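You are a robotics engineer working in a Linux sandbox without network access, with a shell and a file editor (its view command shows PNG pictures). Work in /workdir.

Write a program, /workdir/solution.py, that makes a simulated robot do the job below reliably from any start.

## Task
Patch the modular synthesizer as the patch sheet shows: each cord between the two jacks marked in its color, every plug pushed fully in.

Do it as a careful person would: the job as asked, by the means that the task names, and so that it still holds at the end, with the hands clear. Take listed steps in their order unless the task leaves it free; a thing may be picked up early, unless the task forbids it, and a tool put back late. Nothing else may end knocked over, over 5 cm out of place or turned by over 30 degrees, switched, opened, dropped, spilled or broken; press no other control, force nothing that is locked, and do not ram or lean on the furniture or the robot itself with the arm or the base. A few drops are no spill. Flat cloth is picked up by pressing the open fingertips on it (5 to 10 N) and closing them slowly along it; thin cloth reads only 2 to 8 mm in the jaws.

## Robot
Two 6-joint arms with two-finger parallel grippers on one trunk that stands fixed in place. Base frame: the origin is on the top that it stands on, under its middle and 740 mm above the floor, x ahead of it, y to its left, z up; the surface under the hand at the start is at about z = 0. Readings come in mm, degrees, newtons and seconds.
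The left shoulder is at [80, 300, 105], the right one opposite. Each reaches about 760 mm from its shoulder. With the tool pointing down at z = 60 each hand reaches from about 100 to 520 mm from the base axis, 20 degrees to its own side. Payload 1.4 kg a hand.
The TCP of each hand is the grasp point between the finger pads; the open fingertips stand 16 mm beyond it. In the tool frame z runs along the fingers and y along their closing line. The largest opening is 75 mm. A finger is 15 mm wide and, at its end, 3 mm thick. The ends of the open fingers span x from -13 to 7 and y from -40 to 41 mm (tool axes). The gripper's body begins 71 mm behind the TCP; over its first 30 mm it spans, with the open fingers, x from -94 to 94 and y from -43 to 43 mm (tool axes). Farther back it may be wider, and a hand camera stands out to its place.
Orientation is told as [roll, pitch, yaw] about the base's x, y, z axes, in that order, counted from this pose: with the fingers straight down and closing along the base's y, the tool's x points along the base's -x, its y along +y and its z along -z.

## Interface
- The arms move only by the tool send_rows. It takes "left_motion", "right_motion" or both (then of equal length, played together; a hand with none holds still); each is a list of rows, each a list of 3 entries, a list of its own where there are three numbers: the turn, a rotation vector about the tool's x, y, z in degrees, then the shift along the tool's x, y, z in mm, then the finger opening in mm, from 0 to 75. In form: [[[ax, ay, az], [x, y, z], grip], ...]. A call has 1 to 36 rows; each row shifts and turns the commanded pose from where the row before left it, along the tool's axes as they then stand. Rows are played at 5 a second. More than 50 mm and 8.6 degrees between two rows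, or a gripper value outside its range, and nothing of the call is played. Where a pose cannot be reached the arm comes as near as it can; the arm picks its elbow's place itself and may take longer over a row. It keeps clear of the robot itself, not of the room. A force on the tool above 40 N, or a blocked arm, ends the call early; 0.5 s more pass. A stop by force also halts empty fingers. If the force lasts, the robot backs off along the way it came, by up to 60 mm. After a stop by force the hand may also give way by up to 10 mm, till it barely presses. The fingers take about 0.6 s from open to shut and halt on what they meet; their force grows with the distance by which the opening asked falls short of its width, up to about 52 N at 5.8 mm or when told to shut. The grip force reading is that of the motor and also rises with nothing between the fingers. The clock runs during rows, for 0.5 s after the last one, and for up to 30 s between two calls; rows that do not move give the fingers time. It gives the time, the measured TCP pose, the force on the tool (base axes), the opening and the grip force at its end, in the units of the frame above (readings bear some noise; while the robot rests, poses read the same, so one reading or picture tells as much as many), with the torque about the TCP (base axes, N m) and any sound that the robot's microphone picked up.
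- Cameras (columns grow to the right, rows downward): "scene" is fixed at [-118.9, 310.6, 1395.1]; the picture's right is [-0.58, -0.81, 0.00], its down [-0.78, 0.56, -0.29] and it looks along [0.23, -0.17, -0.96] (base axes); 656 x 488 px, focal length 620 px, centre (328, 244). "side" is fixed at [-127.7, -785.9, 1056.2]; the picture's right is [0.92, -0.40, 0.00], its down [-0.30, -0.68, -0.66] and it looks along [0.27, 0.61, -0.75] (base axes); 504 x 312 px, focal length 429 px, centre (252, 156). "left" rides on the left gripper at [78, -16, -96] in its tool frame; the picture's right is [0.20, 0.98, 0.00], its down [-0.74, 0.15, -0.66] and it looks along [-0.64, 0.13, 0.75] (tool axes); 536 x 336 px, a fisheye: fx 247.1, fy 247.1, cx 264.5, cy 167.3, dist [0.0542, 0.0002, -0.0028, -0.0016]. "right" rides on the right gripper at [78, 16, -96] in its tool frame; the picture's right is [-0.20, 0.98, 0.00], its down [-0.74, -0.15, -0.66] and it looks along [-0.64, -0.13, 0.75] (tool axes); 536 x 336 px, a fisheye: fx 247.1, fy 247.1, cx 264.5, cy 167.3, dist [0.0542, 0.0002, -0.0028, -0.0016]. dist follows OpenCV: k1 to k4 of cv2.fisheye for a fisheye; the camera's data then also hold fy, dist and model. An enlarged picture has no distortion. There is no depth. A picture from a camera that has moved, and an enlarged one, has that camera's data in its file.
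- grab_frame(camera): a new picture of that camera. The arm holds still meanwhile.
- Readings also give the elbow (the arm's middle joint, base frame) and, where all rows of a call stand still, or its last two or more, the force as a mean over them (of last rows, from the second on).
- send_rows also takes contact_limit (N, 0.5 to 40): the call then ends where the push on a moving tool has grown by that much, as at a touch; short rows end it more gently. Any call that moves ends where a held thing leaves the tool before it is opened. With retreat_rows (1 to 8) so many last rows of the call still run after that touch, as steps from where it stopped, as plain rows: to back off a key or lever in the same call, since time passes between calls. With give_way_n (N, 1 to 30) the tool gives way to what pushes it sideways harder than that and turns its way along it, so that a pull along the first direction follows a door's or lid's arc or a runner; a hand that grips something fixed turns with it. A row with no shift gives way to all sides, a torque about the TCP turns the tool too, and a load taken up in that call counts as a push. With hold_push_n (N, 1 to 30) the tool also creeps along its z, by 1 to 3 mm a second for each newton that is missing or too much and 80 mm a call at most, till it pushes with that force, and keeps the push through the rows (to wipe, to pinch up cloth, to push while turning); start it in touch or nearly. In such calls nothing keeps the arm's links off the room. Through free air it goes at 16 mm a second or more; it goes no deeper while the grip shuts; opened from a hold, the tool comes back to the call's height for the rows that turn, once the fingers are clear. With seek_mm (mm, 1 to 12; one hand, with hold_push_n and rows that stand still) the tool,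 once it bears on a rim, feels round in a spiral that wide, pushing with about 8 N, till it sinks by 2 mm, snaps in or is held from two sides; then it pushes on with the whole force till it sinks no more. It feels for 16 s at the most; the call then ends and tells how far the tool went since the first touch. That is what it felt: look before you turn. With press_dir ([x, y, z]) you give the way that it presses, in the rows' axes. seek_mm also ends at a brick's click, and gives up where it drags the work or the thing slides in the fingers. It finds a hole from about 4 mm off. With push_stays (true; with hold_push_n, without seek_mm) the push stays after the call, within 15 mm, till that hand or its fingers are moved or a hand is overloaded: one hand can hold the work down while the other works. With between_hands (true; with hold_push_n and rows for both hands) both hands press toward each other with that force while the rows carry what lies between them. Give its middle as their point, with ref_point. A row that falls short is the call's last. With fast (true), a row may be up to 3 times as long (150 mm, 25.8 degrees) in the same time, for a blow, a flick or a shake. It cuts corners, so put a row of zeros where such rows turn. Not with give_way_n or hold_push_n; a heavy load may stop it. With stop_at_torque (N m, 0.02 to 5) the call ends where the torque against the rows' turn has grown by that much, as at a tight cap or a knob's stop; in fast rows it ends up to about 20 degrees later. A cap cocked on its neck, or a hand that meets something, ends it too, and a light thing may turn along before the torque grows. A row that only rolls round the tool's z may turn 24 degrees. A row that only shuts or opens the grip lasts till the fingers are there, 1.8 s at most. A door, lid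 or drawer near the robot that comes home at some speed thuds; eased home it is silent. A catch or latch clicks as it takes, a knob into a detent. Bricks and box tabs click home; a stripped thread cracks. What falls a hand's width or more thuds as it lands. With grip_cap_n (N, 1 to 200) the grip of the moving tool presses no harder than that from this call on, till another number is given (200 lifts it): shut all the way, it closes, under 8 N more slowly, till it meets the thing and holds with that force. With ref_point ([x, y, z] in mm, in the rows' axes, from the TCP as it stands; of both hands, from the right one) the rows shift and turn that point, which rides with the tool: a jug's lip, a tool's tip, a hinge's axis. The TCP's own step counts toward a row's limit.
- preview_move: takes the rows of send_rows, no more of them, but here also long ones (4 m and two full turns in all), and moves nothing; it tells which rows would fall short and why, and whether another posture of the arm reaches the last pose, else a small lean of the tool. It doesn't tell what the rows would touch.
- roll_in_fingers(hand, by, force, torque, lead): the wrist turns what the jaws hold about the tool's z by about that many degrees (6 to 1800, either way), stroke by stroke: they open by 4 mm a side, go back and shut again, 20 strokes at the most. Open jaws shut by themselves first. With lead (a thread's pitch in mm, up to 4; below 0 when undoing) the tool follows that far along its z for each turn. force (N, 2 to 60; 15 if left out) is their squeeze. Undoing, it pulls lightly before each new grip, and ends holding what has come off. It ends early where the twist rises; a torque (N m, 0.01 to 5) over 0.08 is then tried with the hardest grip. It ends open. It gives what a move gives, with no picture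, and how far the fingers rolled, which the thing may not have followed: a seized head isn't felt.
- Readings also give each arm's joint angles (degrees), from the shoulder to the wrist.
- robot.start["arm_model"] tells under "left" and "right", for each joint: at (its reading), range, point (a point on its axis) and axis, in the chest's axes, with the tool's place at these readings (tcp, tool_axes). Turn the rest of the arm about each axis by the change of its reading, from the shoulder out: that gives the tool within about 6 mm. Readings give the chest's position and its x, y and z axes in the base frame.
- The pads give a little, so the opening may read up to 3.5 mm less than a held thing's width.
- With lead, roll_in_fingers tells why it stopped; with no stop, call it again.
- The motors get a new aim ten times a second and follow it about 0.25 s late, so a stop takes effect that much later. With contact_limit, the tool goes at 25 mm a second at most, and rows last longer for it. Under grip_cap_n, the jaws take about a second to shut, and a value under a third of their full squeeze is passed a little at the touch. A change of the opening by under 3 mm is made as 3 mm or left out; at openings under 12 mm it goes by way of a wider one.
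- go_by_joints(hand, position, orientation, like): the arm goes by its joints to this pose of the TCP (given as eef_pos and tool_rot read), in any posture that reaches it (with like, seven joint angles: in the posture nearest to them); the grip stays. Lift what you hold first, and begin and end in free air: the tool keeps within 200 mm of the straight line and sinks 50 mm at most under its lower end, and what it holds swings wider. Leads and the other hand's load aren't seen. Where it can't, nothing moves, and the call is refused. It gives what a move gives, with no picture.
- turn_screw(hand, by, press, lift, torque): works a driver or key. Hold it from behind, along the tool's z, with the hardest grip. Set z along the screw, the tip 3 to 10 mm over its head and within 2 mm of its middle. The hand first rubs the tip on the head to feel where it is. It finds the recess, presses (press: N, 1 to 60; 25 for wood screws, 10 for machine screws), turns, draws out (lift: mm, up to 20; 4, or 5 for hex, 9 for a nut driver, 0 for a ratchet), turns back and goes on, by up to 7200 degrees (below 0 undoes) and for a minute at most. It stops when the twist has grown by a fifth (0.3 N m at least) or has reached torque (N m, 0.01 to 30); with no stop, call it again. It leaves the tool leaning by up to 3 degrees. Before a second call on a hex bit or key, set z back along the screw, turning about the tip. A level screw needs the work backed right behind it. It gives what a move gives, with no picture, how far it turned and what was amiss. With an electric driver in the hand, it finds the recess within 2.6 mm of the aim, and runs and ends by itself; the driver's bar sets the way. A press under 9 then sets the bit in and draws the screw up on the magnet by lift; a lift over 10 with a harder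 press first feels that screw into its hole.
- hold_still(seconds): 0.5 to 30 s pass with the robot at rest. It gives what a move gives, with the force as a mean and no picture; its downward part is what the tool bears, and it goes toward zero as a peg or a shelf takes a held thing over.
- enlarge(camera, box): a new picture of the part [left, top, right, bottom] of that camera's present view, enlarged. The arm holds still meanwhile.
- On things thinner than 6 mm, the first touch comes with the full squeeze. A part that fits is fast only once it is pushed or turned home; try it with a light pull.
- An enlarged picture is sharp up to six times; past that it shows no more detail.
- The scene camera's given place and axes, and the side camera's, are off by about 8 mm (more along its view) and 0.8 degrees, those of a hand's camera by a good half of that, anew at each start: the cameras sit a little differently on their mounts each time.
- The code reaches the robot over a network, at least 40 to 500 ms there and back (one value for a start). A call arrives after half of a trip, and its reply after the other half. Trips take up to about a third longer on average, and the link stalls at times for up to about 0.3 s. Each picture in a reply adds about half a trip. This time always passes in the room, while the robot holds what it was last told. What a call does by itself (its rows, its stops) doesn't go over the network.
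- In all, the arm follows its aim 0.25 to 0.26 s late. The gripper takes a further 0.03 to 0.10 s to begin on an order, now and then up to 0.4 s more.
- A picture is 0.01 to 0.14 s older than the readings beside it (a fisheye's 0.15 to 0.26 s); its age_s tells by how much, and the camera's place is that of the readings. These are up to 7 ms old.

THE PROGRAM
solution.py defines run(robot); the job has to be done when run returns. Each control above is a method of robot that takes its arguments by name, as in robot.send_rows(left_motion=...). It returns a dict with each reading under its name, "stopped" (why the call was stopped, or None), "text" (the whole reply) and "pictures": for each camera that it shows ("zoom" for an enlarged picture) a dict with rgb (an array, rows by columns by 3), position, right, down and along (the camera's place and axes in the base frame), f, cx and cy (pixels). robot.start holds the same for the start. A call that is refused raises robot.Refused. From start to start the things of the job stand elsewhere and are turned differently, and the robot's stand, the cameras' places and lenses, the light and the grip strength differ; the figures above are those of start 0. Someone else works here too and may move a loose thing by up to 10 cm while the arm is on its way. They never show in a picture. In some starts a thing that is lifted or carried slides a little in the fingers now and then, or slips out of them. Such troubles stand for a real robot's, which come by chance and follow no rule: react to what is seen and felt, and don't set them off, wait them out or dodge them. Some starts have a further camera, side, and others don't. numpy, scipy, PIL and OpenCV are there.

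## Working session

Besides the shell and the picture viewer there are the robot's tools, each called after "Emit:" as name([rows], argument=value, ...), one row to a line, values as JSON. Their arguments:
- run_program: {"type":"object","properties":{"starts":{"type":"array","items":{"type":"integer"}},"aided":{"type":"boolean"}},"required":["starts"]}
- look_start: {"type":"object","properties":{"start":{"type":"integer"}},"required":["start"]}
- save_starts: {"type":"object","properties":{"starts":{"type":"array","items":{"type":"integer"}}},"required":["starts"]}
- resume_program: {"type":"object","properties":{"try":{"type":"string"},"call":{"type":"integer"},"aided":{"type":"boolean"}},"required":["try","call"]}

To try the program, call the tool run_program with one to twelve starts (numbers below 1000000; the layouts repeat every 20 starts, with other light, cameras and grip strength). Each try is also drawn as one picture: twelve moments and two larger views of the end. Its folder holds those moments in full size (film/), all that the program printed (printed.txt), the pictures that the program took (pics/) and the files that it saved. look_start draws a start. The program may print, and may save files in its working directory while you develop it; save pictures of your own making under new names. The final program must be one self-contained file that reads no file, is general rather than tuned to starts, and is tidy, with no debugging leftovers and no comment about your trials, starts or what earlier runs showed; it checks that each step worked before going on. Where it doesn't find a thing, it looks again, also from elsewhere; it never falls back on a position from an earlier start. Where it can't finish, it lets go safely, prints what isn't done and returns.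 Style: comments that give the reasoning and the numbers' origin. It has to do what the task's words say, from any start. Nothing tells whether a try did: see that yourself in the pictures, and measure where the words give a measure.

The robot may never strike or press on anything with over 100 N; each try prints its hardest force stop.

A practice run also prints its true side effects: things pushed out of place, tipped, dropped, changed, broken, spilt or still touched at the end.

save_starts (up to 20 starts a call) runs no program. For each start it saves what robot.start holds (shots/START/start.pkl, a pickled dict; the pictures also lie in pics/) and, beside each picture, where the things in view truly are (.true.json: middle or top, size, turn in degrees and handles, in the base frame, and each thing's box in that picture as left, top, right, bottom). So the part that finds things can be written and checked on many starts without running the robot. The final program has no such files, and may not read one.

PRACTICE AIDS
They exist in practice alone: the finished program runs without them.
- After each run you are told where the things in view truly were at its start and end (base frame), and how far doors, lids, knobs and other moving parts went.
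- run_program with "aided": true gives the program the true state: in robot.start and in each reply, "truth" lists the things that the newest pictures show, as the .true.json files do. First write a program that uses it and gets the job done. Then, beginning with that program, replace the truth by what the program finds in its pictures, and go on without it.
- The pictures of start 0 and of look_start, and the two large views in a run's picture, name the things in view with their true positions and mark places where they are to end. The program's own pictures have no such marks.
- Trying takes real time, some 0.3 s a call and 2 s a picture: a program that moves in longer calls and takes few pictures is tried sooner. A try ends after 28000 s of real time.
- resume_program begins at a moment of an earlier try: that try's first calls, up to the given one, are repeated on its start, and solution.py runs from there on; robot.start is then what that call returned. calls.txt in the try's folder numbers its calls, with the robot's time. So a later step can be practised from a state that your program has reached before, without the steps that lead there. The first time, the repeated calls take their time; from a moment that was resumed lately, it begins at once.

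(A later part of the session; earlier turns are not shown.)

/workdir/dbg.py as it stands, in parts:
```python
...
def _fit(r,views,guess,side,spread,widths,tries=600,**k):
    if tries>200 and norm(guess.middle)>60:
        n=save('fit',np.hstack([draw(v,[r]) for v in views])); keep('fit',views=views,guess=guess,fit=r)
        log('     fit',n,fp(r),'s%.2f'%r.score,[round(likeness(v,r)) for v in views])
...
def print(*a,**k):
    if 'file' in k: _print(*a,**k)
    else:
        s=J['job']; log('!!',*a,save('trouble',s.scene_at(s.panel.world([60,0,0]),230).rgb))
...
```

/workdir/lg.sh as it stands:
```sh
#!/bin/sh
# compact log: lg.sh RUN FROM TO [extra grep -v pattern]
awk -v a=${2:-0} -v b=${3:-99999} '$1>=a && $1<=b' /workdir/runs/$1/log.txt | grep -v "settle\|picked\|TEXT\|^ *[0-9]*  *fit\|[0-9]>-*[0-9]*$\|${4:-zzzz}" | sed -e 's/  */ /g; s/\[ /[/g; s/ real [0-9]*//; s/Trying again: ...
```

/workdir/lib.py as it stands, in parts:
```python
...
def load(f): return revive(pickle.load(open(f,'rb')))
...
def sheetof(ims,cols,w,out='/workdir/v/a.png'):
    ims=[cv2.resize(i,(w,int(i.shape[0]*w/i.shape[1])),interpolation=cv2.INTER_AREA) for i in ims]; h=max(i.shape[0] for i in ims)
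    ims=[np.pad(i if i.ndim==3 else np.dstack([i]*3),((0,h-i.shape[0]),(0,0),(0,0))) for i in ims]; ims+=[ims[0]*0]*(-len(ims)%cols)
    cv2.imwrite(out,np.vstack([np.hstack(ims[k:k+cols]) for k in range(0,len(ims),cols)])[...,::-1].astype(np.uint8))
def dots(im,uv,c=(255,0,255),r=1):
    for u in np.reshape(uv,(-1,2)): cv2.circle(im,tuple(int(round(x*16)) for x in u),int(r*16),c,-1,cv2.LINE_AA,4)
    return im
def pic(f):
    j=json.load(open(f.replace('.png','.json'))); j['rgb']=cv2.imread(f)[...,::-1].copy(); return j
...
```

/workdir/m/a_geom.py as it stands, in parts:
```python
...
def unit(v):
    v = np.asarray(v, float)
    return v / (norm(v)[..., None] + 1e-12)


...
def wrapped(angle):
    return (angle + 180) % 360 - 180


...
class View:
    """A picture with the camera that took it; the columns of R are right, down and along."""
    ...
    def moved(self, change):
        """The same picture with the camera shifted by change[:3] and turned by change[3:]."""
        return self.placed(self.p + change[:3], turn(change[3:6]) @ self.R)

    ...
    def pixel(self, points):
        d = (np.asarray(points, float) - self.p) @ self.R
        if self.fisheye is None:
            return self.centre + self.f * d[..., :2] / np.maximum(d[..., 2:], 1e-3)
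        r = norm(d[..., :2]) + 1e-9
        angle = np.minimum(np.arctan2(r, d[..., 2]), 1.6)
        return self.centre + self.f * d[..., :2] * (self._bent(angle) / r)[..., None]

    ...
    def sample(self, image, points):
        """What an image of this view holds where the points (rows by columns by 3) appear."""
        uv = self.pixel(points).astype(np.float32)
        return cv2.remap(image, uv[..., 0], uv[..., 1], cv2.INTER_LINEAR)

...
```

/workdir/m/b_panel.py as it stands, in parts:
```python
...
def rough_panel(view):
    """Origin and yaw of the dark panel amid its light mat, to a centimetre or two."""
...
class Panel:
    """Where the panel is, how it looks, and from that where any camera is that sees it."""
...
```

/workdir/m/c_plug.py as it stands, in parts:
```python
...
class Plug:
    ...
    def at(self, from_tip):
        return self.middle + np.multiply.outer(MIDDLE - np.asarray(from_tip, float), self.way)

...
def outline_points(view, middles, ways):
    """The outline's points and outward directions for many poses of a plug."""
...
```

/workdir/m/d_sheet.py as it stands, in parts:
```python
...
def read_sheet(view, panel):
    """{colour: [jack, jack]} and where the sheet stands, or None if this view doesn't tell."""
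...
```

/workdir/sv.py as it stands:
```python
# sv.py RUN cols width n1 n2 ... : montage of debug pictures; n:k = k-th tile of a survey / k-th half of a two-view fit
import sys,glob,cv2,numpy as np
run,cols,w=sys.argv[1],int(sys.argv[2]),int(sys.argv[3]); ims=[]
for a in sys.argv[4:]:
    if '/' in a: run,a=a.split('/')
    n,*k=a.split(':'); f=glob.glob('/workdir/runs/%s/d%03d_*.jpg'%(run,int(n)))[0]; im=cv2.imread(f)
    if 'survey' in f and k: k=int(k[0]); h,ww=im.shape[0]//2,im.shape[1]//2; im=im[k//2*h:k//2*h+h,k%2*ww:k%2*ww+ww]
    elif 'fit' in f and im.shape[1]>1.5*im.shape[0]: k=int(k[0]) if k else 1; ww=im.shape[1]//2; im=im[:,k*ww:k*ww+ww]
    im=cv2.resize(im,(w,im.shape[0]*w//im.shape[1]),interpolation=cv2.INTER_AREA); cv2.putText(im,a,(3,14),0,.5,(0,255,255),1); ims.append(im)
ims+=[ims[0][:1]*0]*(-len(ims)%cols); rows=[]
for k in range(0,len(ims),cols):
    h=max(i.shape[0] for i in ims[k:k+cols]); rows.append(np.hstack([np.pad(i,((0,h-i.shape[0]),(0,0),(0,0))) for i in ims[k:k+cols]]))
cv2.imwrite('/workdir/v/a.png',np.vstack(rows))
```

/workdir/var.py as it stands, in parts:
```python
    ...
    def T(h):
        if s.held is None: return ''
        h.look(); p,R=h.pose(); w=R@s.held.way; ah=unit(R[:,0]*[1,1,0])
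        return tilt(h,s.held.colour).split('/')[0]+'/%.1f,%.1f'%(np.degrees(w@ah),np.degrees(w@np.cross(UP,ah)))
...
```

```bash
cd /workdir; for r in 401 404 406 409 412 418; do echo "== $r"; sh lg.sh 025_start$r | sed 's/close [0-9]* [^|]*/close/g; s/CRASH.*//' | cut -c1-900; done
```

```text
== 401
|cal [6, 6] [256.4 68.3 61 ]
105  1 12/12 r[9 -345 -45] az179 z11 r[9 -305 -45] az179 z11|pick r|held 4 [-3 9] a19 s0.32 a22|held 5 [-3 9] a16 s0.30 a19|held 6 [-4 12] a67 s0.33 a16 T[1]/0|over 10|enter 6|b0|T[1]/-0.1,0.2 t0.0 tip0.9,0.6,0.0 f6 T[1]/-0.3,-0.7|T[0]/-0.0,0.1 t1.2 tip2.3,3.6,-1.2 f6 T[1]/-0.2,-0.2|T[1]/-0.1,0.2 t1.7 tip2.1,3.3,-1.6 f12 T[1]/-0.5,0.5|T[0]/-0.1,-0.2 t1.8 tip-0.7,-1.5,-1.7 f6 T[1]/-0.5,-0.8|T[1]/-0.1,-0.4 t1.0 tip-0.2,-1.4,-1.0 f11 T[1]/-0.2,-0.1|T[0]/-0.2,-0.1 t1.7 tip-0.1,1.1,-1.6 f8 T[0]/-0.2,0.1|missed: the plug did not find front jack 7|held 8 [-4 12] a67 s0.33 a65 T[1]/0|over 15|enter 6|b0|T[6]/-0.0,0.1 t1.5 tip0.7,1.4,-1.4 f8 T[5]/-0.7,-1.0|T[6]/-0.0,0.1 t1.1 tip1.4,1.7,-1.0 f11 T[5]/-0.6,-0.0|T[6]/-0.1,-0.1 t1.6 tip0.9,2.2,-1.6 f13 T[6]/-0.2,-0.2|T[6]/-0.2,-0.2 t1.4 tip2.9,3.5,-1.4 f12 T[6]/-0.1,-0.1|T[6]/-0.1,-0.2 t1.3 tip1.5,3.7,-1.2 f14 T[5]/-0.6,0.2|T[6]/-0.2,0.2 t1.5 tip-0.5,
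385  14 11/11 r[115 -270 -45] az206 z11|pick r|held 17 [1 7] a21 s0.32 a23|held 18 [3 6] a18 s0.31 a21|held 19 [-3 12] a67 T[1]/1|over 15|enter 2|b0|T[2]/0.5,0.2 t-0.1 tip0.3,-0.7,0.3 f7 T[1]/-1.0,-0.6|T[1]/0.3,0.2 t10.0 tip-1.1,-0.3,-9.9 f4 T[0]/-0.4,-0.2|e 18.8|T[0]/0.1,0.1|az 220
503  21 10/10|reach 6|back 11.5 22|took l [-2 4] az 181|over 10|enter 10|b0|T[1, 0]/0.1,-0.1 t2.0 tip1.7,-0.8,-2.0 f11 T[1, 0]/-0.0,0.2|T[2, 0]/0.2,0.2 t8.5 tip-0.1,-0.2,-8.5 f3 T[2, 0]/-0.1,0.0|e 15.7|T[2, 0]/0.3,-0.2|e 18.1|T[2, 0]/-3.3,0.1|az 180|Pn3 29.8 snap|b0|SEATED 10
603  25 10/10|reach 2|back 10.5 26|took l [-4 6] az 181|over 15|enter 0|back 1.0 27|T[0]/-0.5,0.2 t2.2 tip-0.2,-0.8,-2.1 f15 T[1]/-0.4,0.3|T[1]/0.1,-0.1 t9.6 tip0.8,0.9,-9.6 f6 T[1]/-0.1,0.6|e 15.7|T[2]/0.1,0.3|e 17.0|T[2]/-3.8,0.3|az 200|Pn3 28.4 snap|b0|SEATED 0
700  29 10/10 y[9 225 -45] az177 z11 y[9 265 -45] az177 z10|pick l|held 32 [-4 10] a26 s0.31 a24|held 33 [-5 10] a25 s0.35 a26|held 34 [-7 13] a66 T[1]/1|over 10|enter 1|back -1.25 35|T[5]/0.1,-0.5 t2.8 tip1.0,-1.1,-2.7 f9 T[5]/-0.5,-0.0|T[6]/0.1,-0.0 t1.7 tip0.8,-0.8,-1.5 f8 T[5]/-0.9,0.5|T[6]/0.1,-0.0 t1.7 tip1.2,0.2,-1.6 f8 T[6]/-0.6,0.6|T[6]/0.1,0.1 t8.8 tip-1.4,-0.8,-8.8 f5 T[6]/-0.2,-0.2|e 8.8|T[6]/-0.1,-0.2|e 14.8|T[2]/-4.0,-0.4|e 18.4|T[1]/-7.6,-0.6|az 181|Pn4 30.1 snap|b0|SEATED 1|
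== 404
|cal [6, 6] [252.7 89.3 61 ]
121  1 12/12 r[9 -305 -46] az185 z11 r[9 -345 -45] az186 z11|pick r|held 4 [-3 8] a27 s0.31 a29|held 5 [-3 8] a27 s0.36 a27|held 6 [-6 12] a67 s0.32 a27 T[1]/1|over 15|enter 6|b0|T[1]/0.2,0.1 t2.1 tip1.0,0.2,-2.0 f8 T[1]/-0.5,-0.9|T[1]/-0.3,-0.2 t11.8 tip-0.5,-1.1,-11.7 f7 T[1]/-0.1,-0.3|e 18.0|T[1]/0.3,0.4|az 180
228  8 11/11 r[73 -271 -45] az249 z12|pick r|held 11 [-4 6] a14|held 12 [-5 7] a9 s0.31 a14|held 13 [-10 12] a58 s0.33 a9 T[10]/10|over 10|enter 10|b0|T[0]/-0.5,-0.1 t0.8 tip2.5,-1.7,-0.6 f2 T[1]/-0.4,-0.8|T[1]/0.0,0.2 t1.1 tip2.4,-1.6,-1.0 f6 T[1]/-0.2,-0.7|T[1]/-0.3,-0.1 t1.8 tip-0.3,0.7,-1.7 f9 T[1]/-0.4,0.4|T[0]/0.3,0.2 t10.1 tip0.9,1.1,-10.1 f5 T[0]/0.3,0.3|e 19.5|T[1]/0.9,0.7|az 211|Pn3 30.4 snap|b0|SEATED 10
374  16 10/10|reach 6|back 12.25 17|took l [-3 6] az 190|over 15|enter 0|b0|T[1]/0.1,0.3 t1.7 tip1.8,-0.7,-1.7 f12 T[1]/-1.0,1.0|T[1]/0.1,0.0 t11.1 tip-0.6,-0.5,-11.1 f7 T[1]/-0.5,0.3|e 16.6|T[1]/-0.0,-0.0|az 200|Pn3 29.6 snap|b0|SEATED 0
463  20 10/10 y[9 225 -45] az178 z10 y[10 265 -45] az183 z9|pick l|held 23 [-4 11] a26 s0.32 a25|held 24 [-5 12] a24 s0.32 a26|held 25 [-7 15] a66 T[1]/1|over 10|enter 1|b0|T[0]/0.1,0.1 t2.3 tip0.6,-0.2,-2.2 f6 T[1]/-0.5,0.6|T[1]/0.1,0.0 t8.7 tip-0.5,-0.6,-8.7 f4 T[1]/0.1,-0.2|e 17.4|T[1]/0.7,-0.9|az 190|Pn4 30.4 snap|b0|SEATED 1
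574  28 9/9 y[83 229 -45] az154 z9|pick l|held 31 [-7 14] a12|held 32 [-7 15] a11|held 33 [-11 19] a57 s0.33 a11 T[8]/10|over 15|enter 12|b0|T[2]/0.1,-0.6 t4.9 tip0.7,-2.8,-4.9 f14 T[2]/-0.2,-0.1|T[4]/0.2,-0.2 t9.2 tip1.7,0.5,-9.2 f7 T[4]/0.1,-0.2|e 10.7|T[3]/0.5,-0.4|e 18.1|T[1]/-3.0,-0.5|az 180|Pn4 30.3 snap|b0|SEATED 12
706  36 8/8 g[9 305 -45] az177 z10 g[9 345 -45] az177 z9|pick l|held 39 [-2 8] a26|held 40 [-3 9] a26 s0.33 a26|held 41 [-6 12] a72 T[5]/5|over 10|enter 2|b0|T[0]/0.2,-0.1 t1.7 tip0.8,0.2,-1.5 f9 T[1]/-0.7,0.9|T[0]/-0.3,-0.0 t9.3 tip-0.4,0.4,-9.2 f2 T[0]/-0.1,0.0|e 17.6|T[1]/0.7,-0.7|az 180
804  43 7/7 g[95 266 -45] az126 z9|pick l|held 46 [-2 8] a11|held 47 [-2 7] a10|held 48 [-7 11] a58 T[10]/9|over 15|enter 15|b0|T[1]/0.3,0.2 t2.2 tip-0.3,-1.5,-2.0 f10 T[0]/-0.8,0.3|T[2]/0.1,-0.2 t10.5 tip1.4,-0.3,-10.5 f8 T[2]/0.0,-0.0|e 14.7|T[2]/0.3,-0.4|e 18.5|T[1]/-3.1,-0.2|az 180|Pn2 27.7|back 2.0 50|!! the plug is not home in back jack 8 51|
== 406
|cal [6, 6] [248.3 87.8 61 ]
116  1 12/12 r[10 -345 -45] az181 z11 r[10 -305 -45] az182 z9|pick r|held 4 [-6 11] a33|held 5 [-4 10] a26 s0.34 a33|held 6 [-7 13] a80 s0.30 a26 T[12]/12|over 15|enter 14|b0|T[0]/0.1,0.2 t2.6 tip1.6,1.7,-2.6 f5 T[1]/-0.4,-0.4|T[0]/-0.3,0.3 t11.0 tip0.3,-0.7,-10.9 f2 T[0]/-0.2,-0.1|e 18.3|T[1]/0.2,0.4|az 180
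242  8 11/11 r[65 -278 -45] az243 z11|pick r|held 11 [-2 6] a21|held 12 [0 4] a17|held 13 [-4 9] a78 T[12]/12|over 10|enter 10|!! back jack 3 is out of reach 14|lay right r[205 -90 -45] az100 r0
355  15 11/11 r[241 -102 -45] az121 z10|pick l|held 18 [2 14] a-23|held 19 [0 16] a-21 s0.31 a-23|held 20 [-4 20] a58 s0.32 a-21 T[10]/9|over 15|enter 0|back 1.0 21|T[1]/-0.2,-0.1 t2.3 tip-3.1,-3.2,-2.1 f17 T[2]/-0.9,0.6|T[6]/0.1,-0.0 t3.2 tip-9.9,-3.1,-2.6 f11 T[14]/-2.7,0.5|T[17]/0.0,-0.1 t5.2 tip-5.6,-1.2,-4.9 f11 T[23]/-1.5,0.4|T[25]/-0.1,-0.3 t7.2 tip-5.4,-2.8,-6.9 f8 T[29]/-1.5,-0.2|e 7.4|T[32]/-1.7,-0.6|e 7.0|T[31]/-6.3,-0.9|back 2.5 22|missed: the plug did not go into front jack 1|held 23 [-3 17] a8 s0.35 a59 T[62]/59|held 24 [-3 17] a6 s0.30 a8|held 25 [-8 23] a61 s0.35 a6 T[10]/7|over 10|enter 0|back -1.0 26|T[4]/-0.1,-0.2 t3.6 tip1.2,-1.1,-3.6 f10 T[4]/0.0,0.5|T[6]/0.1,0.2 t1.9 tip-0.3,-3.0,-1.7 f8 T[6]/-0.6,0.3|T[7]/-0.3,-0.0 t1.9 tip-0.1,1.0,-1.8 f11 T[6]/-0.3,0.5|T[7]/0.1,-0.2 t8.8 tip-2.3,-1.5,-8.7 f3 T[7]/-0.4,-0.4|e 9.1|T[7]/-0.1,-0.4|e 17.8|T[2]/-3.2,-1.5|az 219|Pn6 27.
671  29 10/10|reach 14|back 12.75 30|grip w=17.2 az 120|took l [-3 6] az 121|over 15|enter 10|back 2.0 31|T[2]/0.8,-0.1 t1.6 tip0.2,0.8,-1.5 f11 T[1]/-0.9,0.9|T[1]/-0.3,0.3 t12.3 tip1.1,-1.1,-12.3 f8 T[1]/0.0,-0.1|e 16.8|T[2]/0.6,-0.4|az 180|Pn4 29.9 snap|b0|SEATED 10
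807  33 10/10|reach 0|back 3.25 34|Pn3 30.8 snap|b0|SEATED 0|
== 409
|cal [6, 6] [247.1 120.3 61 ]
105  1 12/12 r[10 -305 -45] az179 z10 r[9 -345 -45] az179 z9|pick r|held 4 [-6 11] a30|held 5 [-5 10] a25 s0.35 a30|held 6 [-8 15] a66 s0.31 a25 T[1]/1|over 10|enter 14|b0|T[1]/0.2,-0.1 t4.1 tip0.1,0.3,-4.1 f8 T[1]/0.1,-0.0|T[1]/-0.1,-0.1 t10.4 tip0.3,-1.0,-10.4 f2 T[1]/0.1,-0.1|e 18.2|T[1]/0.4,0.4|az 180
218  8 11/11 r[71 -278 -45] az253 z11|pick r|held 11 [-4 7] a13|held 12 [-4 7] a11 s0.33 a13|held 13 [-4 15] a73 T[1]/6|over 15|enter 4|back 7.0 14|missed: the plug has slid in the fingers|held 15 [-7 9] a65 T[1]/2|over 10|enter 4|b0|T[1]/0.3,0.5 t2.4 tip3.6,6.0,-2.5 f3 T[1]/0.3,0.3|T[0]/-0.2,-0.1 t2.3 tip1.0,0.2,-2.3 f4 T[0]/-0.2,-0.3|T[0]/0.2,0.1 t1.7 tip1.1,2.0,-1.7 f2 T[0]/-0.2,-0.1|T[0]/-0.1,0.1 t3.1 tip0.0,0.7,-3.0 f1 T[0]/-0.3,-0.2|T[0]/-0.1,0.1 t2.1 tip1.0,0.8,-2.1 f7 T[0]/-0.1,-0.0|T[0]/0.0,0.1 t1.8 tip0.7,1.0,-1.7 f2 T[0]/-0.3,-0.4|missed: the plug did not find front jack 5|held 17 [-6 9] a62 s0.34 a66 T[5]/5|over 15|enter 4|b0|T[0]/-0.0,-0.2 t2.3 tip1.5,1.8,-2.2 f5 T[1]/-0.3,-0.7|T[1]/0.2,0.3 t10.7 tip-0.5,-0.6,-10.7 f3 T[1]/-0.0,-0.4|e 18.5|T[1]/0.4,0.1|az 190
425  19 10/10|reach 14|back 11.5 20|took l [-4 6] az 180|over 10|enter 0|b0|T[1]/-0.3,0.4 t1.7 tip0.2,-0.8,-1.7 f9 T[1]/-0.4,0.5|T[1]/-0.2,-0.0 t7.5 tip-1.0,0.3,-7.4 f2 T[1]/-0.4,0.2|e 12.3|T[1]/0.1,-0.3|e 17.7|T[2]/-3.5,-0.4|az 230|Pn4 30.6 snap|b0|SEATED 0
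521  23 10/10|reach 4|back 11.25 24|took l [-2 6] az 180|over 15|enter 10|back 1.25 25|T[1]/0.0,-0.2 t1.6 tip0.5,0.5,-1.5 f14 T[1]/-0.6,0.6|T[2]/0.0,0.1 t10.8 tip-0.4,0.0,-10.8 f6 T[2]/-0.1,-0.0|e 13.4|T[3]/0.3,-0.1|e 18.2|T[1]/-3.2,0.1|az 190|Pn3 29.8 snap|b0|SEATED 10
616  27 10/10 y[10 225 -45] az177 z9 y[10 265 -45] az175 z9|pick l|held 30 [-4 10] a31 s0.31 a29|held 31 [-3 10] a25|held 32 [-7 14] a69 T[2]/2|over 10|enter 1|back -1.0 33|T[2]/-0.0,-0.1 t3.0 tip1.5,-0.0,-2.9 f6 T[1]/-0.6,0.3|T[3]/0.1,0.0 t8.2 tip-1.3,-0.2,-8.1 f2 T[2]/-0.7,0.3|e 11.7|T[3]/-0.3,-0.1|e 19.3|T[1]/-3.5,-0.2|az 200|Pn3 29.1 snap|b0|SEATED 1
738  35 9/9 y[87 229 -45] az154 z8|pick l|held 38 [-4 12] a7|held 39 [-4 13] a1|held 40 [-9 19] a62 T[5]/5|over 15|enter 12|back -1.25 41|T[3]/0.2,-0.3 t3.3 tip1.2,-0.6,-3.0 f9 T[2]/-0.9,0.6|T[4]/-0.2,0.3 t2.8 tip-3.5,1.6,-2.5 f10 T[8]/-1.4,1.1|T[10]/0.0,-0.0 t4.7 tip-8.7,0.7,-4.2 f10 T[18]/-2.0,0.1|T[20]/0.2,0.1 t4.3 tip0.6,0.1,-4.1 f7 T[20]/-0.7,0.7|T[20]/-0.1,0.1 t5.9 tip-3.1,-0.2,-5.7 f7 T[23]/-1.0,0.0|e 4.8|T[24]/-1.1,0.0|e 3.0|T[20]/-5.2,0.4|b0|missed: the plug did not go into back jack 5|held 43 [-3 14] a15 T[49]/52|held 44 [-6 16] a18|held 45 [-10 21] a60 T[6]/7|over 10|enter 12|b0|T[1]/-0.1,-0.0 t3.7 tip0.8,-2.0,-3.7 f8 T[1]/-0.1,-0.2|T[2]/0.2,-0.2 t10.0 tip0.4,-0.4,-10.0 f4 T[2]/-0.0,-0.2|e 17.4|T[1]/1.2,-0.9|az 180|Pn3 29.7 snap|b0|SEATED 12|
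== 412
|cal [6, 6] [243.8 73.1 61 ]
104  1 12/12 r[11 -345 -45] az187 z8 r[10 -305 -45] az182 z7|pick r|held 4 [-2 9] a25|held 5 [-3 9] a25 s0.33 a25|held 6 [-5 11] a68 T[0]/1|over 15|enter 14|b0|T[1]/0.0,0.0 t1.4 tip1.2,1.4,-1.4 f11 T[1]/-0.3,-0.3|T[1]/0.2,-0.1 t11.3 tip-0.0,0.5,-11.4 f3 T[1]/0.2,-0.0|e 16.8|T[2]/0.8,0.4|az 181
225  8 11/11 r[69 -281 -45] az235 z11|pick r|held 11 [0 12] a7|held 12 [10 15] a13|!! the red plug has turned in the fingers 13|lay right r[110 -260 -45] az260 r0
304  14 11/11 r[109 -272 -45] az240 z5|pick r|held 17 [-5 5] a31|held 18 [-2 3] a25 s0.32 a31|held 19 [-5 6] a72 T[2]/6|over 10|enter 10|!! back jack 3 is out of reach 20|lay right r[10 -300 -45] az180 r0
408  21 11/11 r[26 -295 -45] az161 z8|pick r|held 24 [-4 9] a26|held 25 [-4 9] a26 s0.33 a26|held 26 [-7 11] a61 T[7]/5|over 15|enter 10|b0|T[3]/-0.3,-0.2 t0.0 tip0.4,-0.2,0.2 f4 T[3]/-0.9,-0.6|T[2]/0.1,0.5 t1.5 tip1.5,2.2,-1.3 f6 T[2]/-0.5,0.2|T[2]/0.2,0.0 t1.5 tip1.8,1.4,-1.3 f3 T[2]/-0.5,-0.4|T[2]/0.2,0.2 t1.3 tip4.0,3.1,-1.2 f4 T[2]/-0.3,-0.2|T[2]/-0.0,0.1 t1.1 tip0.2,0.7,-0.9 f8 T[1]/-0.8,-0.6|T[2]/-0.1,-0.0 t1.2 tip-0.3,1.0,-1.0 f7 T[2]/-0.8,-0.6|missed: the plug did not find back jack 3|held 28 [-10 14] a57 T[10]/10|over 10|enter 10|b0|T[1]/-0.6,-1.0 t1.1 tip-1.8,-2.1,-0.8 f3 T[1]/-0.9,-1.1|T[0]/-0.1,0.1 t5.1 tip-2.6,0.2,-4.9 f5 T[1]/-0.6,-0.4|T[0]/-0.1,-0.2 t1.5 tip0.7,-0.1,-1.4 f2 T[1]/-0.4,-0.6|T[0]/0.1,0.1 t10.1 tip-0.2,0.0,-10.1 f3 T[0]/0.2,0.2|e 20.0|T[1]/0.9,0.7|az 201|Pn3 30.3 snap|b0|SEATED 10
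648  31 10/10|reach 14|back 12.0 32|took l [-2 6] az 180|over 15|enter 0|b0|T[1]/-0.1,0.2 t0.9 tip-0.6,0.4,-0.8 f16 T[1]/-1.1,1.0|T[1]/0.3,-0.0 t11.1 tip-1.6,-0.3,-11.0 f2 T[1]/-0.5,-0.0|e 17.0|T[1]/-0.1,-0.5|az 200|Pn4 29.9 snap|b0|SEATED 0
747  35 10/10 y[11 265 -45] az178 z10 y[11 225 -45] az179 z9|pick l|held 38 [-3 11] a30 s0.30 a28|held 39 [-3 11] a26|held 40 [-5 13] a72 T[4]/5|over 10|enter 1|back 1.5 41|T[1]/0.0,0.2 t1.3 tip-0.6,-0.6,-1.1 f10 T[1]/-1.2,0.3|T[1]/0.0,-0.2 t9.7 tip0.4,-0.5,-9.7 f0 T[0]/-0.0,-0.1|e 16.6|T[1]/0.5,-0.5|az 180|Pn4 29.8 snap|b0|SEATED 1|
== 418
|cal [6, 6] [241.8 184.8 61 ]
125  1 12/12 r[9 -345 -45] az185 z11 r[9 -305 -45] az184 z11|pick r|held 4 [-2 9] a29|held 5 [-1 8] a25 s0.32 a29|held 6 [-4 11] a68 s0.32 a25 T[0]/1|over 10|enter 6|b0|T[1]/0.1,0.4 t0.2 tip0.7,1.6,-0.2 f7 T[1]/-0.3,-0.5|T[0]/-0.1,-0.1 t11.1 tip-0.3,-0.0,-11.0 f1 T[0]/-0.2,0.2|e 18.5|T[1]/0.2,1.1|az 180
234  8 11/11 r[80 -276 -45] az230 z11|pick l|held 11 [-5 10] a12|held 12 [-5 11] a11|!! in row 4 (left hand): the held thing left the tool
323  14 11/11 r[187 -7 -44] az259 z12|pick l|held 17 [-4 10] a31 s0.31 a31|held 18 [-4 10] a26 s0.31 a31|held 19 [-8 15] a59 s0.31 a26 T[8]/8|over 15|enter 0|back 1.0 20|T[1]/-0.1,0.1 t2.7 tip-0.5,-0.2,-2.6 f13 T[1]/-0.3,-1.0|T[1]/-0.5,-1.3 t1.6 tip2.0,-5.1,-1.6 f18 T[2]/0.5,-2.1|T[2]/0.1,-0.1 t11.8 tip-3.0,-0.1,-11.7 f3 T[1]/-0.8,0.0|e 17.4|T[1]/-0.6,0.5|az 131|Pn6 26.9|back 3.75 21|!! the plug is not home in front jack 1 22
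474  23 10/10|reach 6|back 11.5 24|took l [-2 5] az 100|over 10|enter 10|b0|T[1]/0.1,-0.1 t2.2 tip0.7,-0.9,-2.1 f9 T[2]/-0.7,0.7|T[1]/-0.1,0.1 t2.2 tip-0.2,-0.8,-2.2 f12 T[1]/-0.4,0.1|T[1]/-0.1,-0.3 t7.7 tip-1.6,-0.7,-7.7 f1 T[1]/-0.5,0.1|e 11.9|T[1]/0.2,-0.2|e 17.5|T[2]/-2.9,-0.1|az 201|Pn4 31.0 snap|b0|SEATED 10
572  27 10/10|reach 0|back 5.5 28|Pn3 28.8 snap|b0|SEATED 0
624  30 10/10 y[9 224 -45] az177 z8 y[9 264 -45] az180 z8|pick l|held 33 [-4 10] a31 s0.30 a29|held 34 [-3 10] a26|held 35 [-7 15] a66 T[1]/1|over 15|enter 1|b0|T[0]/0.1,-0.2 t2.8 tip0.6,2.2,-2.8 f12 T[1]/0.1,-0.8|T[1]/0.1,0.1 t10.7 tip0.2,-0.2,-10.7 f3 T[1]/-0.0,-0.4|e 16.8|T[1]/0.2,0.4|az 110|Pn4 29.8 snap|b0|SEATED 1
744  38 9/9 y[33 236 -45] az155 z4|pick l|held 41 [-5 7] a30|held 42 [-4 6] a28 s0.31 a30|held 43 [-9 9] a62 T[7]/5|over 10|enter 12|b0|T[2]/-0.1,0.3 t1.1 tip1.9,-0.8,-1.1 f11 T[2]/-0.0,0.0|T[1]/-0.1,0.1 t8.2 tip1.1,-0.9,-8.2 f-1 T[1]/0.1,-0.1|e 11.8|T[2]/0.7,-0.5|e 17.8|T[1]/-2.5,-0.6|az 181|Pn4 30.6 snap|b0|SEATED 12|
```

```bash
cd /workdir && cat > t12.py <<'E'
from lib import *
ims=[]
for run,ns in (('025_start401',(6,7,8,9,34,35)),('025_start406',(20,21,25,26)),('025_start409',(13,14))):
    for n in ns:
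        f=glob.glob('runs/%s/k%03d_*.pkl'%(run,n))[0]; d=load(f); v=d['views'][0]; im=v.rgb.copy()
        dots(im,v.pixel(outline_points(v,d['fit'].middle[None],d['fit'].way[None])[0][0][::2]),r=1.2)
        cv2.putText(im,'%s %d'%(run[-3:],n),(3,20),0,.7,(255,255,0),2); ims.append(im)
print(ims[0].shape)
sheetof(ims,4,380)
E
python3 t12.py
```

```text
(536, 536, 3)
```

View /workdir/v/a.png

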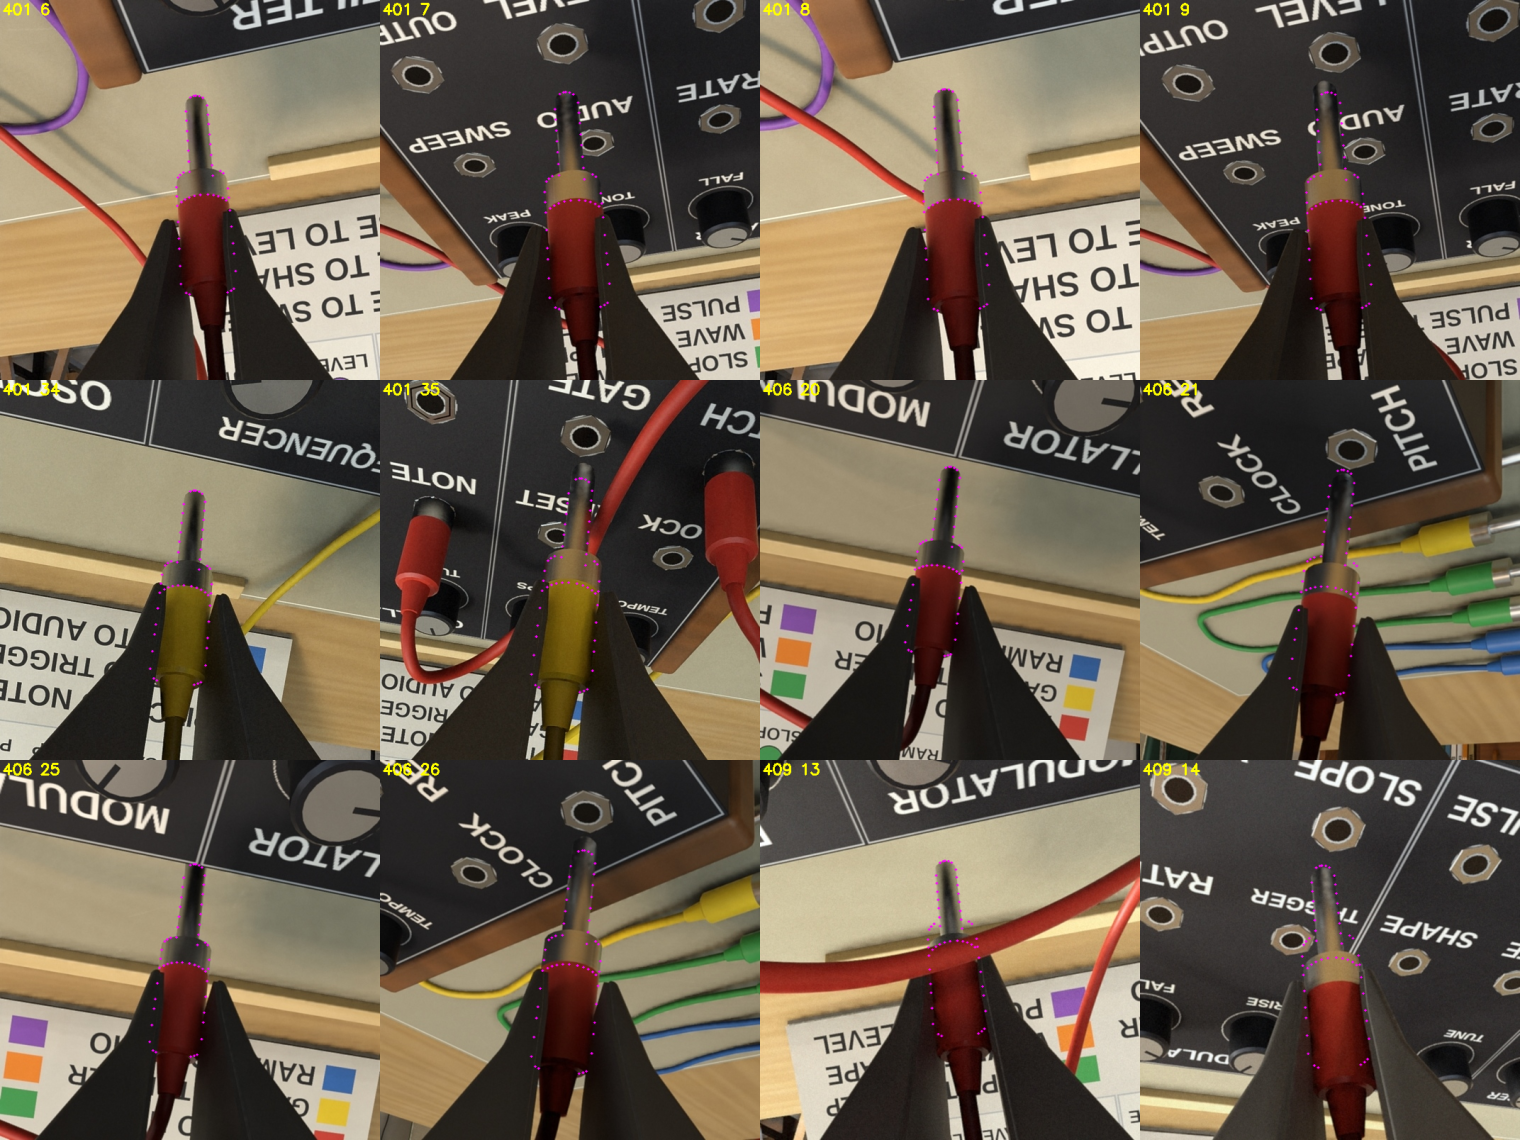

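```bash
cd /workdir && awk '$1>=1103 && $1<=1300' runs/024_start311/log.txt | grep "fit\|close\|SURVEY" | cut -c1-200; python3 sv.py 024_start311 4 380 49:3 55:3 57:0 57:1 58 59 62:0 62:1
```

```text
1103 SURVEY 49 6/6 o[  11 -426  -45] az181 r-12 z-0 o[  11 -386  -45] az180 r-12 z-0 real 1078
1121      fit 50 o[   9 -385  -43] az180 r-3 s0.31 [9, 6]
1125      fit 51 o[   9 -384  -43] az180 r-3 s0.31 [9]
1201 SURVEY 55 4/5 real 1169
1217   close 56 o[ 118 -281  -44] az267 r-21 z3 o[ 119 -271  -44] az82 r6 z-4 o[ 118 -281  -44] az267 r-21 z4
1228      fit 57 o[ 114 -280  -40] az263 r-18 s0.18 [-8, -3]
1228   close 58
1228   close 59 o[ 116 -265  -45] az266 r-0 z-6
1241 SURVEY 61 5/5 o[ 118 -281  -44] az267 r-21 z4 real 1195
1264      fit 62 o[ 114 -281  -38] az265 r-25 s0.17 [-8, -9]
1264   close 63
1264   close 64
1277 SURVEY 66 4/5 real 1218
1292   close 67 o[ 118 -282  -45] az266 r-19 z4 o[ 118 -275  -45] az254 r3 z-2
```

View /workdir/v/a.png

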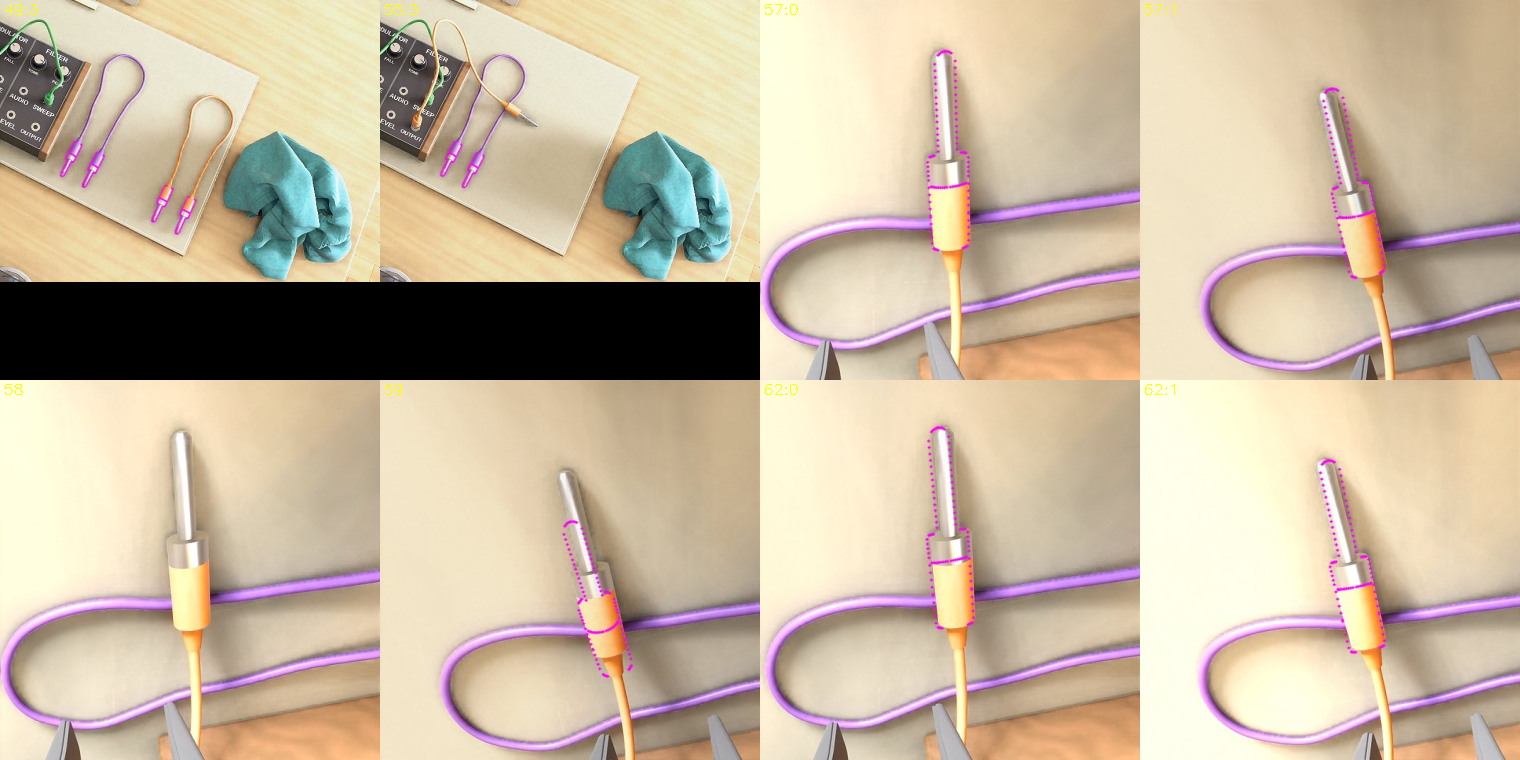

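```bash
cd /workdir && cat > t13.py <<'E'
from lib import *
import collections
rows=collections.defaultdict(list)
for f in sorted(glob.glob('runs/02[2-5]_start*/k*_fit.pkl')):
    d=load(f); p=d['fit']
    if p.score<0.16 and not '311' in f: continue
    for v in d['views']:
        side=unit(np.cross(p.way,p.middle-v.p))
        pts=p.at(np.linspace(43,58,8))[:,None]+np.linspace(-5,5,9)[:,None]*side
        px=v.sample(v.rgb,pts).reshape(-1,3)
        bg=v.sample(v.rgb,p.at(np.linspace(5,58,8))[:,None]+np.array([-16,16])[:,None]*side).reshape(-1,3)
        rows[p.colour,f.split('/')[1]].append((px,bg))
def hsv(px): return cv2.cvtColor(px[None].astype(np.float32),cv2.COLOR_RGB2HSV)[0]
for (c,run),l in sorted(rows.items()):
    if c not in('orange','yellow','red'): continue
    px=np.concatenate([a for a,b in l]); bg=np.concatenate([b for a,b in l]); h=hsv(px); b=hsv(bg)
    print(c[:3],run[-8:],'rgb',np.median(px,0).astype(int),'hue',np.percentile(wrapped(h[:,0]),[10,50,90]).round(),'sat',np.percentile(100*h[:,1],[10,50,90]).round(),'clip %.2f'%(px.max(1)>248).mean(),'| bg',np.median(bg,0).astype(int),'h%.0f s%.0f'%(np.median(b[:,0]),100*np.median(b[:,1])))
E
python3 t13.py
```

```text
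ora _start22 rgb [221 130  52] hue [24. 26. 29.] sat [60. 76. 81.] clip 0.12 | bg [134 128 111] h47 s18
ora _start66 rgb [225 118  41] hue [22. 25. 31.] sat [65. 82. 86.] clip 0.31 | bg [141 120  87] h36 s37
ora start303 rgb [192 109  41] hue [25. 26. 30.] sat [66. 79. 85.] clip 0.11 | bg [128 118  98] h48 s20
ora start308 rgb [210 123  54] hue [24. 26. 33.] sat [51. 74. 83.] clip 0.22 | bg [126 115  94] h39 s26
ora start311 rgb [239 142  78] hue [24. 27. 51.] sat [28. 67. 81.] clip 0.37 | bg [174 149 118] h36 s30
ora start315 rgb [195 106  42] hue [23. 24. 27.] sat [61. 79. 84.] clip 0.05 | bg [123 111  90] h40 s25
ora start317 rgb [211 120  48] hue [25. 26. 28.] sat [56. 77. 84.] clip 0.00 | bg [141 132 108] h42 s24
red _start22 rgb [199  71  58] hue [2. 5. 6.] sat [45. 69. 75.] clip 0.01 | bg [143 138 115] h44 s19
red _start66 rgb [201  69  49] hue [ 6.  8. 10.] sat [53. 76. 80.] clip 0.19 | bg [133 114  86] h37 s36
red start303 rgb [167  58  46] hue [4. 5. 7.] sat [58. 73. 80.] clip 0.00 | bg [131 124 103] h44 s20
red start308 rgb [170  60  47] hue [4. 6. 7.] sat [56. 71. 78.] clip 0.00 | bg [114 105  85] h40 s26
red start311 rgb [233  99  82] hue [4. 6. 8.] sat [45. 65. 75.] clip 0.08 | bg [180 160 132] h37 s27
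red start315 rgb [164  53  39] hue [ 5.  6. 12.] sat [43. 75. 82.] clip 0.10 | bg [53 51 46] h40 s16
red start317 rgb [186  68  55] hue [5. 6. 7.] sat [61. 71. 78.] clip 0.00 | bg [142 134 111] h46 s20
red start401 rgb [196  70  55] hue [5. 6. 7.] sat [63. 72. 79.] clip 0.00 | bg [156 146 122] h43 s23
red start404 rgb [165  54  45] hue [4. 5. 6.] sat [63. 73. 80.] clip 0.00 | bg [132 125 106] h42 s21
red start406 rgb [165  61  50] hue [3. 5. 7.] sat [54. 69. 76.] clip 0.00 | bg [137 132 115] h48 s18
red start409 rgb [201  72  55] hue [5. 6. 8.] sat [50. 72. 77.] clip 0.02 | bg [139 135 115] h45 s20
red start412 rgb [249  97  78] hue [ 6.  7. 10.] sat [49. 68. 77.] clip 0.50 | bg [179 157 132] h35 s28
red start418 rgb [198  72  54] hue [5. 7. 8.] sat [62. 74. 79.] clip 0.00 | bg [145 135 111] h43 s24
yel 2_start0 rgb [198 156  37] hue [44. 45. 46.] sat [72. 81. 86.] clip 0.00 | bg [140 124  97] h37 s29
yel _start22 rgb [180 149  34] hue [46. 47. 48.] sat [72. 81. 87.] clip 0.00 | bg [114 107  89] h42 s24
yel _start66 rgb [165 132  39] hue [33. 45. 46.] sat [22. 79. 87.] clip 0.00 | bg [94 86 64] h41 s33
yel _start22 rgb [194 161  41] hue [46. 48. 57.] sat [40. 78. 84.] clip 0.12 | bg [130 121  99] h43 s22
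yel _start66 rgb [165 133  34] hue [39. 45. 46.] sat [30. 79. 88.] clip 0.00 | bg [110  99  73] h41 s34
yel start303 rgb [184 157  35] hue [48. 50. 53.] sat [65. 81. 85.] clip 0.00 | bg [111 108  93] h52 s18
yel start308 rgb [194 160  45] hue [41. 47. 50.] sat [38. 77. 84.] clip 0.08 | bg [132 115  83] h40 s29
yel start311 rgb [215 173  48] hue [44. 46. 47.] sat [68. 77. 88.] clip 0.13 | bg [149 130  99] h38 s30
yel start315 rgb [167 137  31] hue [45. 47. 51.] sat [59. 81. 88.] clip 0.07 | bg [88 76 50] h43 s24
yel start317 rgb [176 155  37] hue [50. 51. 52.] sat [59. 79. 85.] clip 0.00 | bg [118 118  96] h60 s16
yel start401 rgb [174 149  37] hue [42. 49. 52.] sat [18. 80. 85.] clip 0.00 | bg [103 106  92] h55 s18
yel start404 rgb [165 130  29] hue [41. 44. 45.] sat [68. 84. 87.] clip 0.00 | bg [121 106  84] h35 s30
yel start409 rgb [191 157  35] hue [46. 48. 49.] sat [69. 81. 86.] clip 0.00 | bg [126 117  93] h44 s25
yel start412 rgb [180 144  39] hue [21. 45. 46.] sat [32. 79. 86.] clip 0.00 | bg [121 104  81] h37 s30
yel start418 rgb [169 145  39] hue [47. 48. 49.] sat [62. 79. 85.] clip 0.00 | bg [114 107  88] h45 s23
```

```bash
cd /workdir && cat > t14.py <<'E'
from lib import *
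import os
for run in sorted(glob.glob('runs/02[0-5]_start*')):
    fs=sorted(glob.glob(run+'/pics/*.png'),key=lambda f:int(f.split('/')[-1].split('_')[0]))[:30]
    try:
        sc=View(pic([f for f in fs if 'scene' in f][1])); z=[f for f in fs if 'zoom' in f]
        pan=Panel([View(pic(f)) for f in z[:2]],*rough_panel(sc)); v=View(pic(z[2])).moved(pan.camera_error)
        r=read_sheet(v,pan)
    except Exception as e: print(run,'err',e); continue
    if r is None: print(run,None); continue
    d=r[1]; on=np.array([unit(d[0]-d[1]),unit(d[8]-d[0])]); pa=d[:,None]+np.mgrid[-4:5,-4:5].reshape(2,-1).T@on
    px=np.median(v.sample(v.rgb,pa),1).astype(int); h=cv2.cvtColor(px[None].astype(np.float32),cv2.COLOR_RGB2HSV)[0]
    print(run[5:],*['%s h%.0f'%(px[j],h[j,0]) for j in (0,5,11,1,12)])
E
python3 t14.py
```

```text
020_start0 [210  75  61] h6 [245 146  59] h28 [243 145  58] h28 [238 204  57] h49 [242 208  59] h49
runs/020_start11 None
runs/020_start155 None
runs/020_start22 None
020_start3 [184  61  46] h7 [224 126  44] h27 [222 125  44] h27 [215 176  43] h46 [220 181  46] h47
020_start45 [215  79  66] h5 [250 147  63] h27 [252 150  64] h27 [244 211  63] h49 [248 213  64] h49
020_start66 [171  53  39] h6 [203 108  36] h26 [207 112  37] h26 [198 162  35] h47 [201 163  35] h46
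020_start88 [225  86  70] h6 [255 164  75] h30 [254 163  73] h30 [250 220  65] h50 [254 229  75] h52
runs/021_start11 None
runs/021_start155 None
runs/021_start22 None
021_start45 [214  79  66] h5 [249 147  62] h27 [252 150  64] h27 [245 210  63] h48 [248 213  65] h49
021_start66 [171  53  39] h6 [203 108  36] h26 [207 112  37] h26 [198 162  35] h47 [201 163  35] h46
022_start0 [210  75  61] h6 [245 146  59] h28 [243 145  58] h28 [238 204  57] h49 [242 208  59] h49
runs/022_start22 None
022_start66 [171  53  39] h6 [203 108  36] h26 [207 112  37] h26 [198 162  35] h47 [201 163  35] h46
runs/023_start22 None
023_start66 [171  53  39] h6 [203 108  36] h26 [207 112  37] h26 [198 162  35] h47 [201 163  35] h46
024_start303 [205  75  64] h5 [254 155  66] h28 [253 155  66] h29 [239 210  60] h50 [250 222  67] h51
024_start308 [193  63  48] h6 [231 128  46] h27 [231 127  45] h26 [218 180  43] h47 [227 188  46] h47
024_start311 [201  71  55] h7 [236 143  61] h28 [234 140  57] h28 [228 193  52] h48 [233 201  58] h49
024_start315 [160  50  42] h4 [193 104  39] h25 [189 101  37] h25 [185 154  39] h47 [188 155  39] h47
runs/024_start317 None
025_start401 [195  73  60] h6 [232 141  58] h29 [232 142  59] h29 [224 195  57] h50 [229 202  60] h50
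runs/025_start404 None
025_start406 [188  70  59] h5 [225 136  58] h28 [226 138  59] h28 [216 192  56] h51 [223 197  59] h50
025_start409 [208  75  59] h6 [249 149  58] h29 [251 152  61] h29 [240 207  56] h49 [247 214  60] h49
025_start412 [214  76  59] h7 [239 144  60] h28 [239 145  61] h28 [237 204  61] h49 [237 204  60] h49
runs/025_start418 None
```

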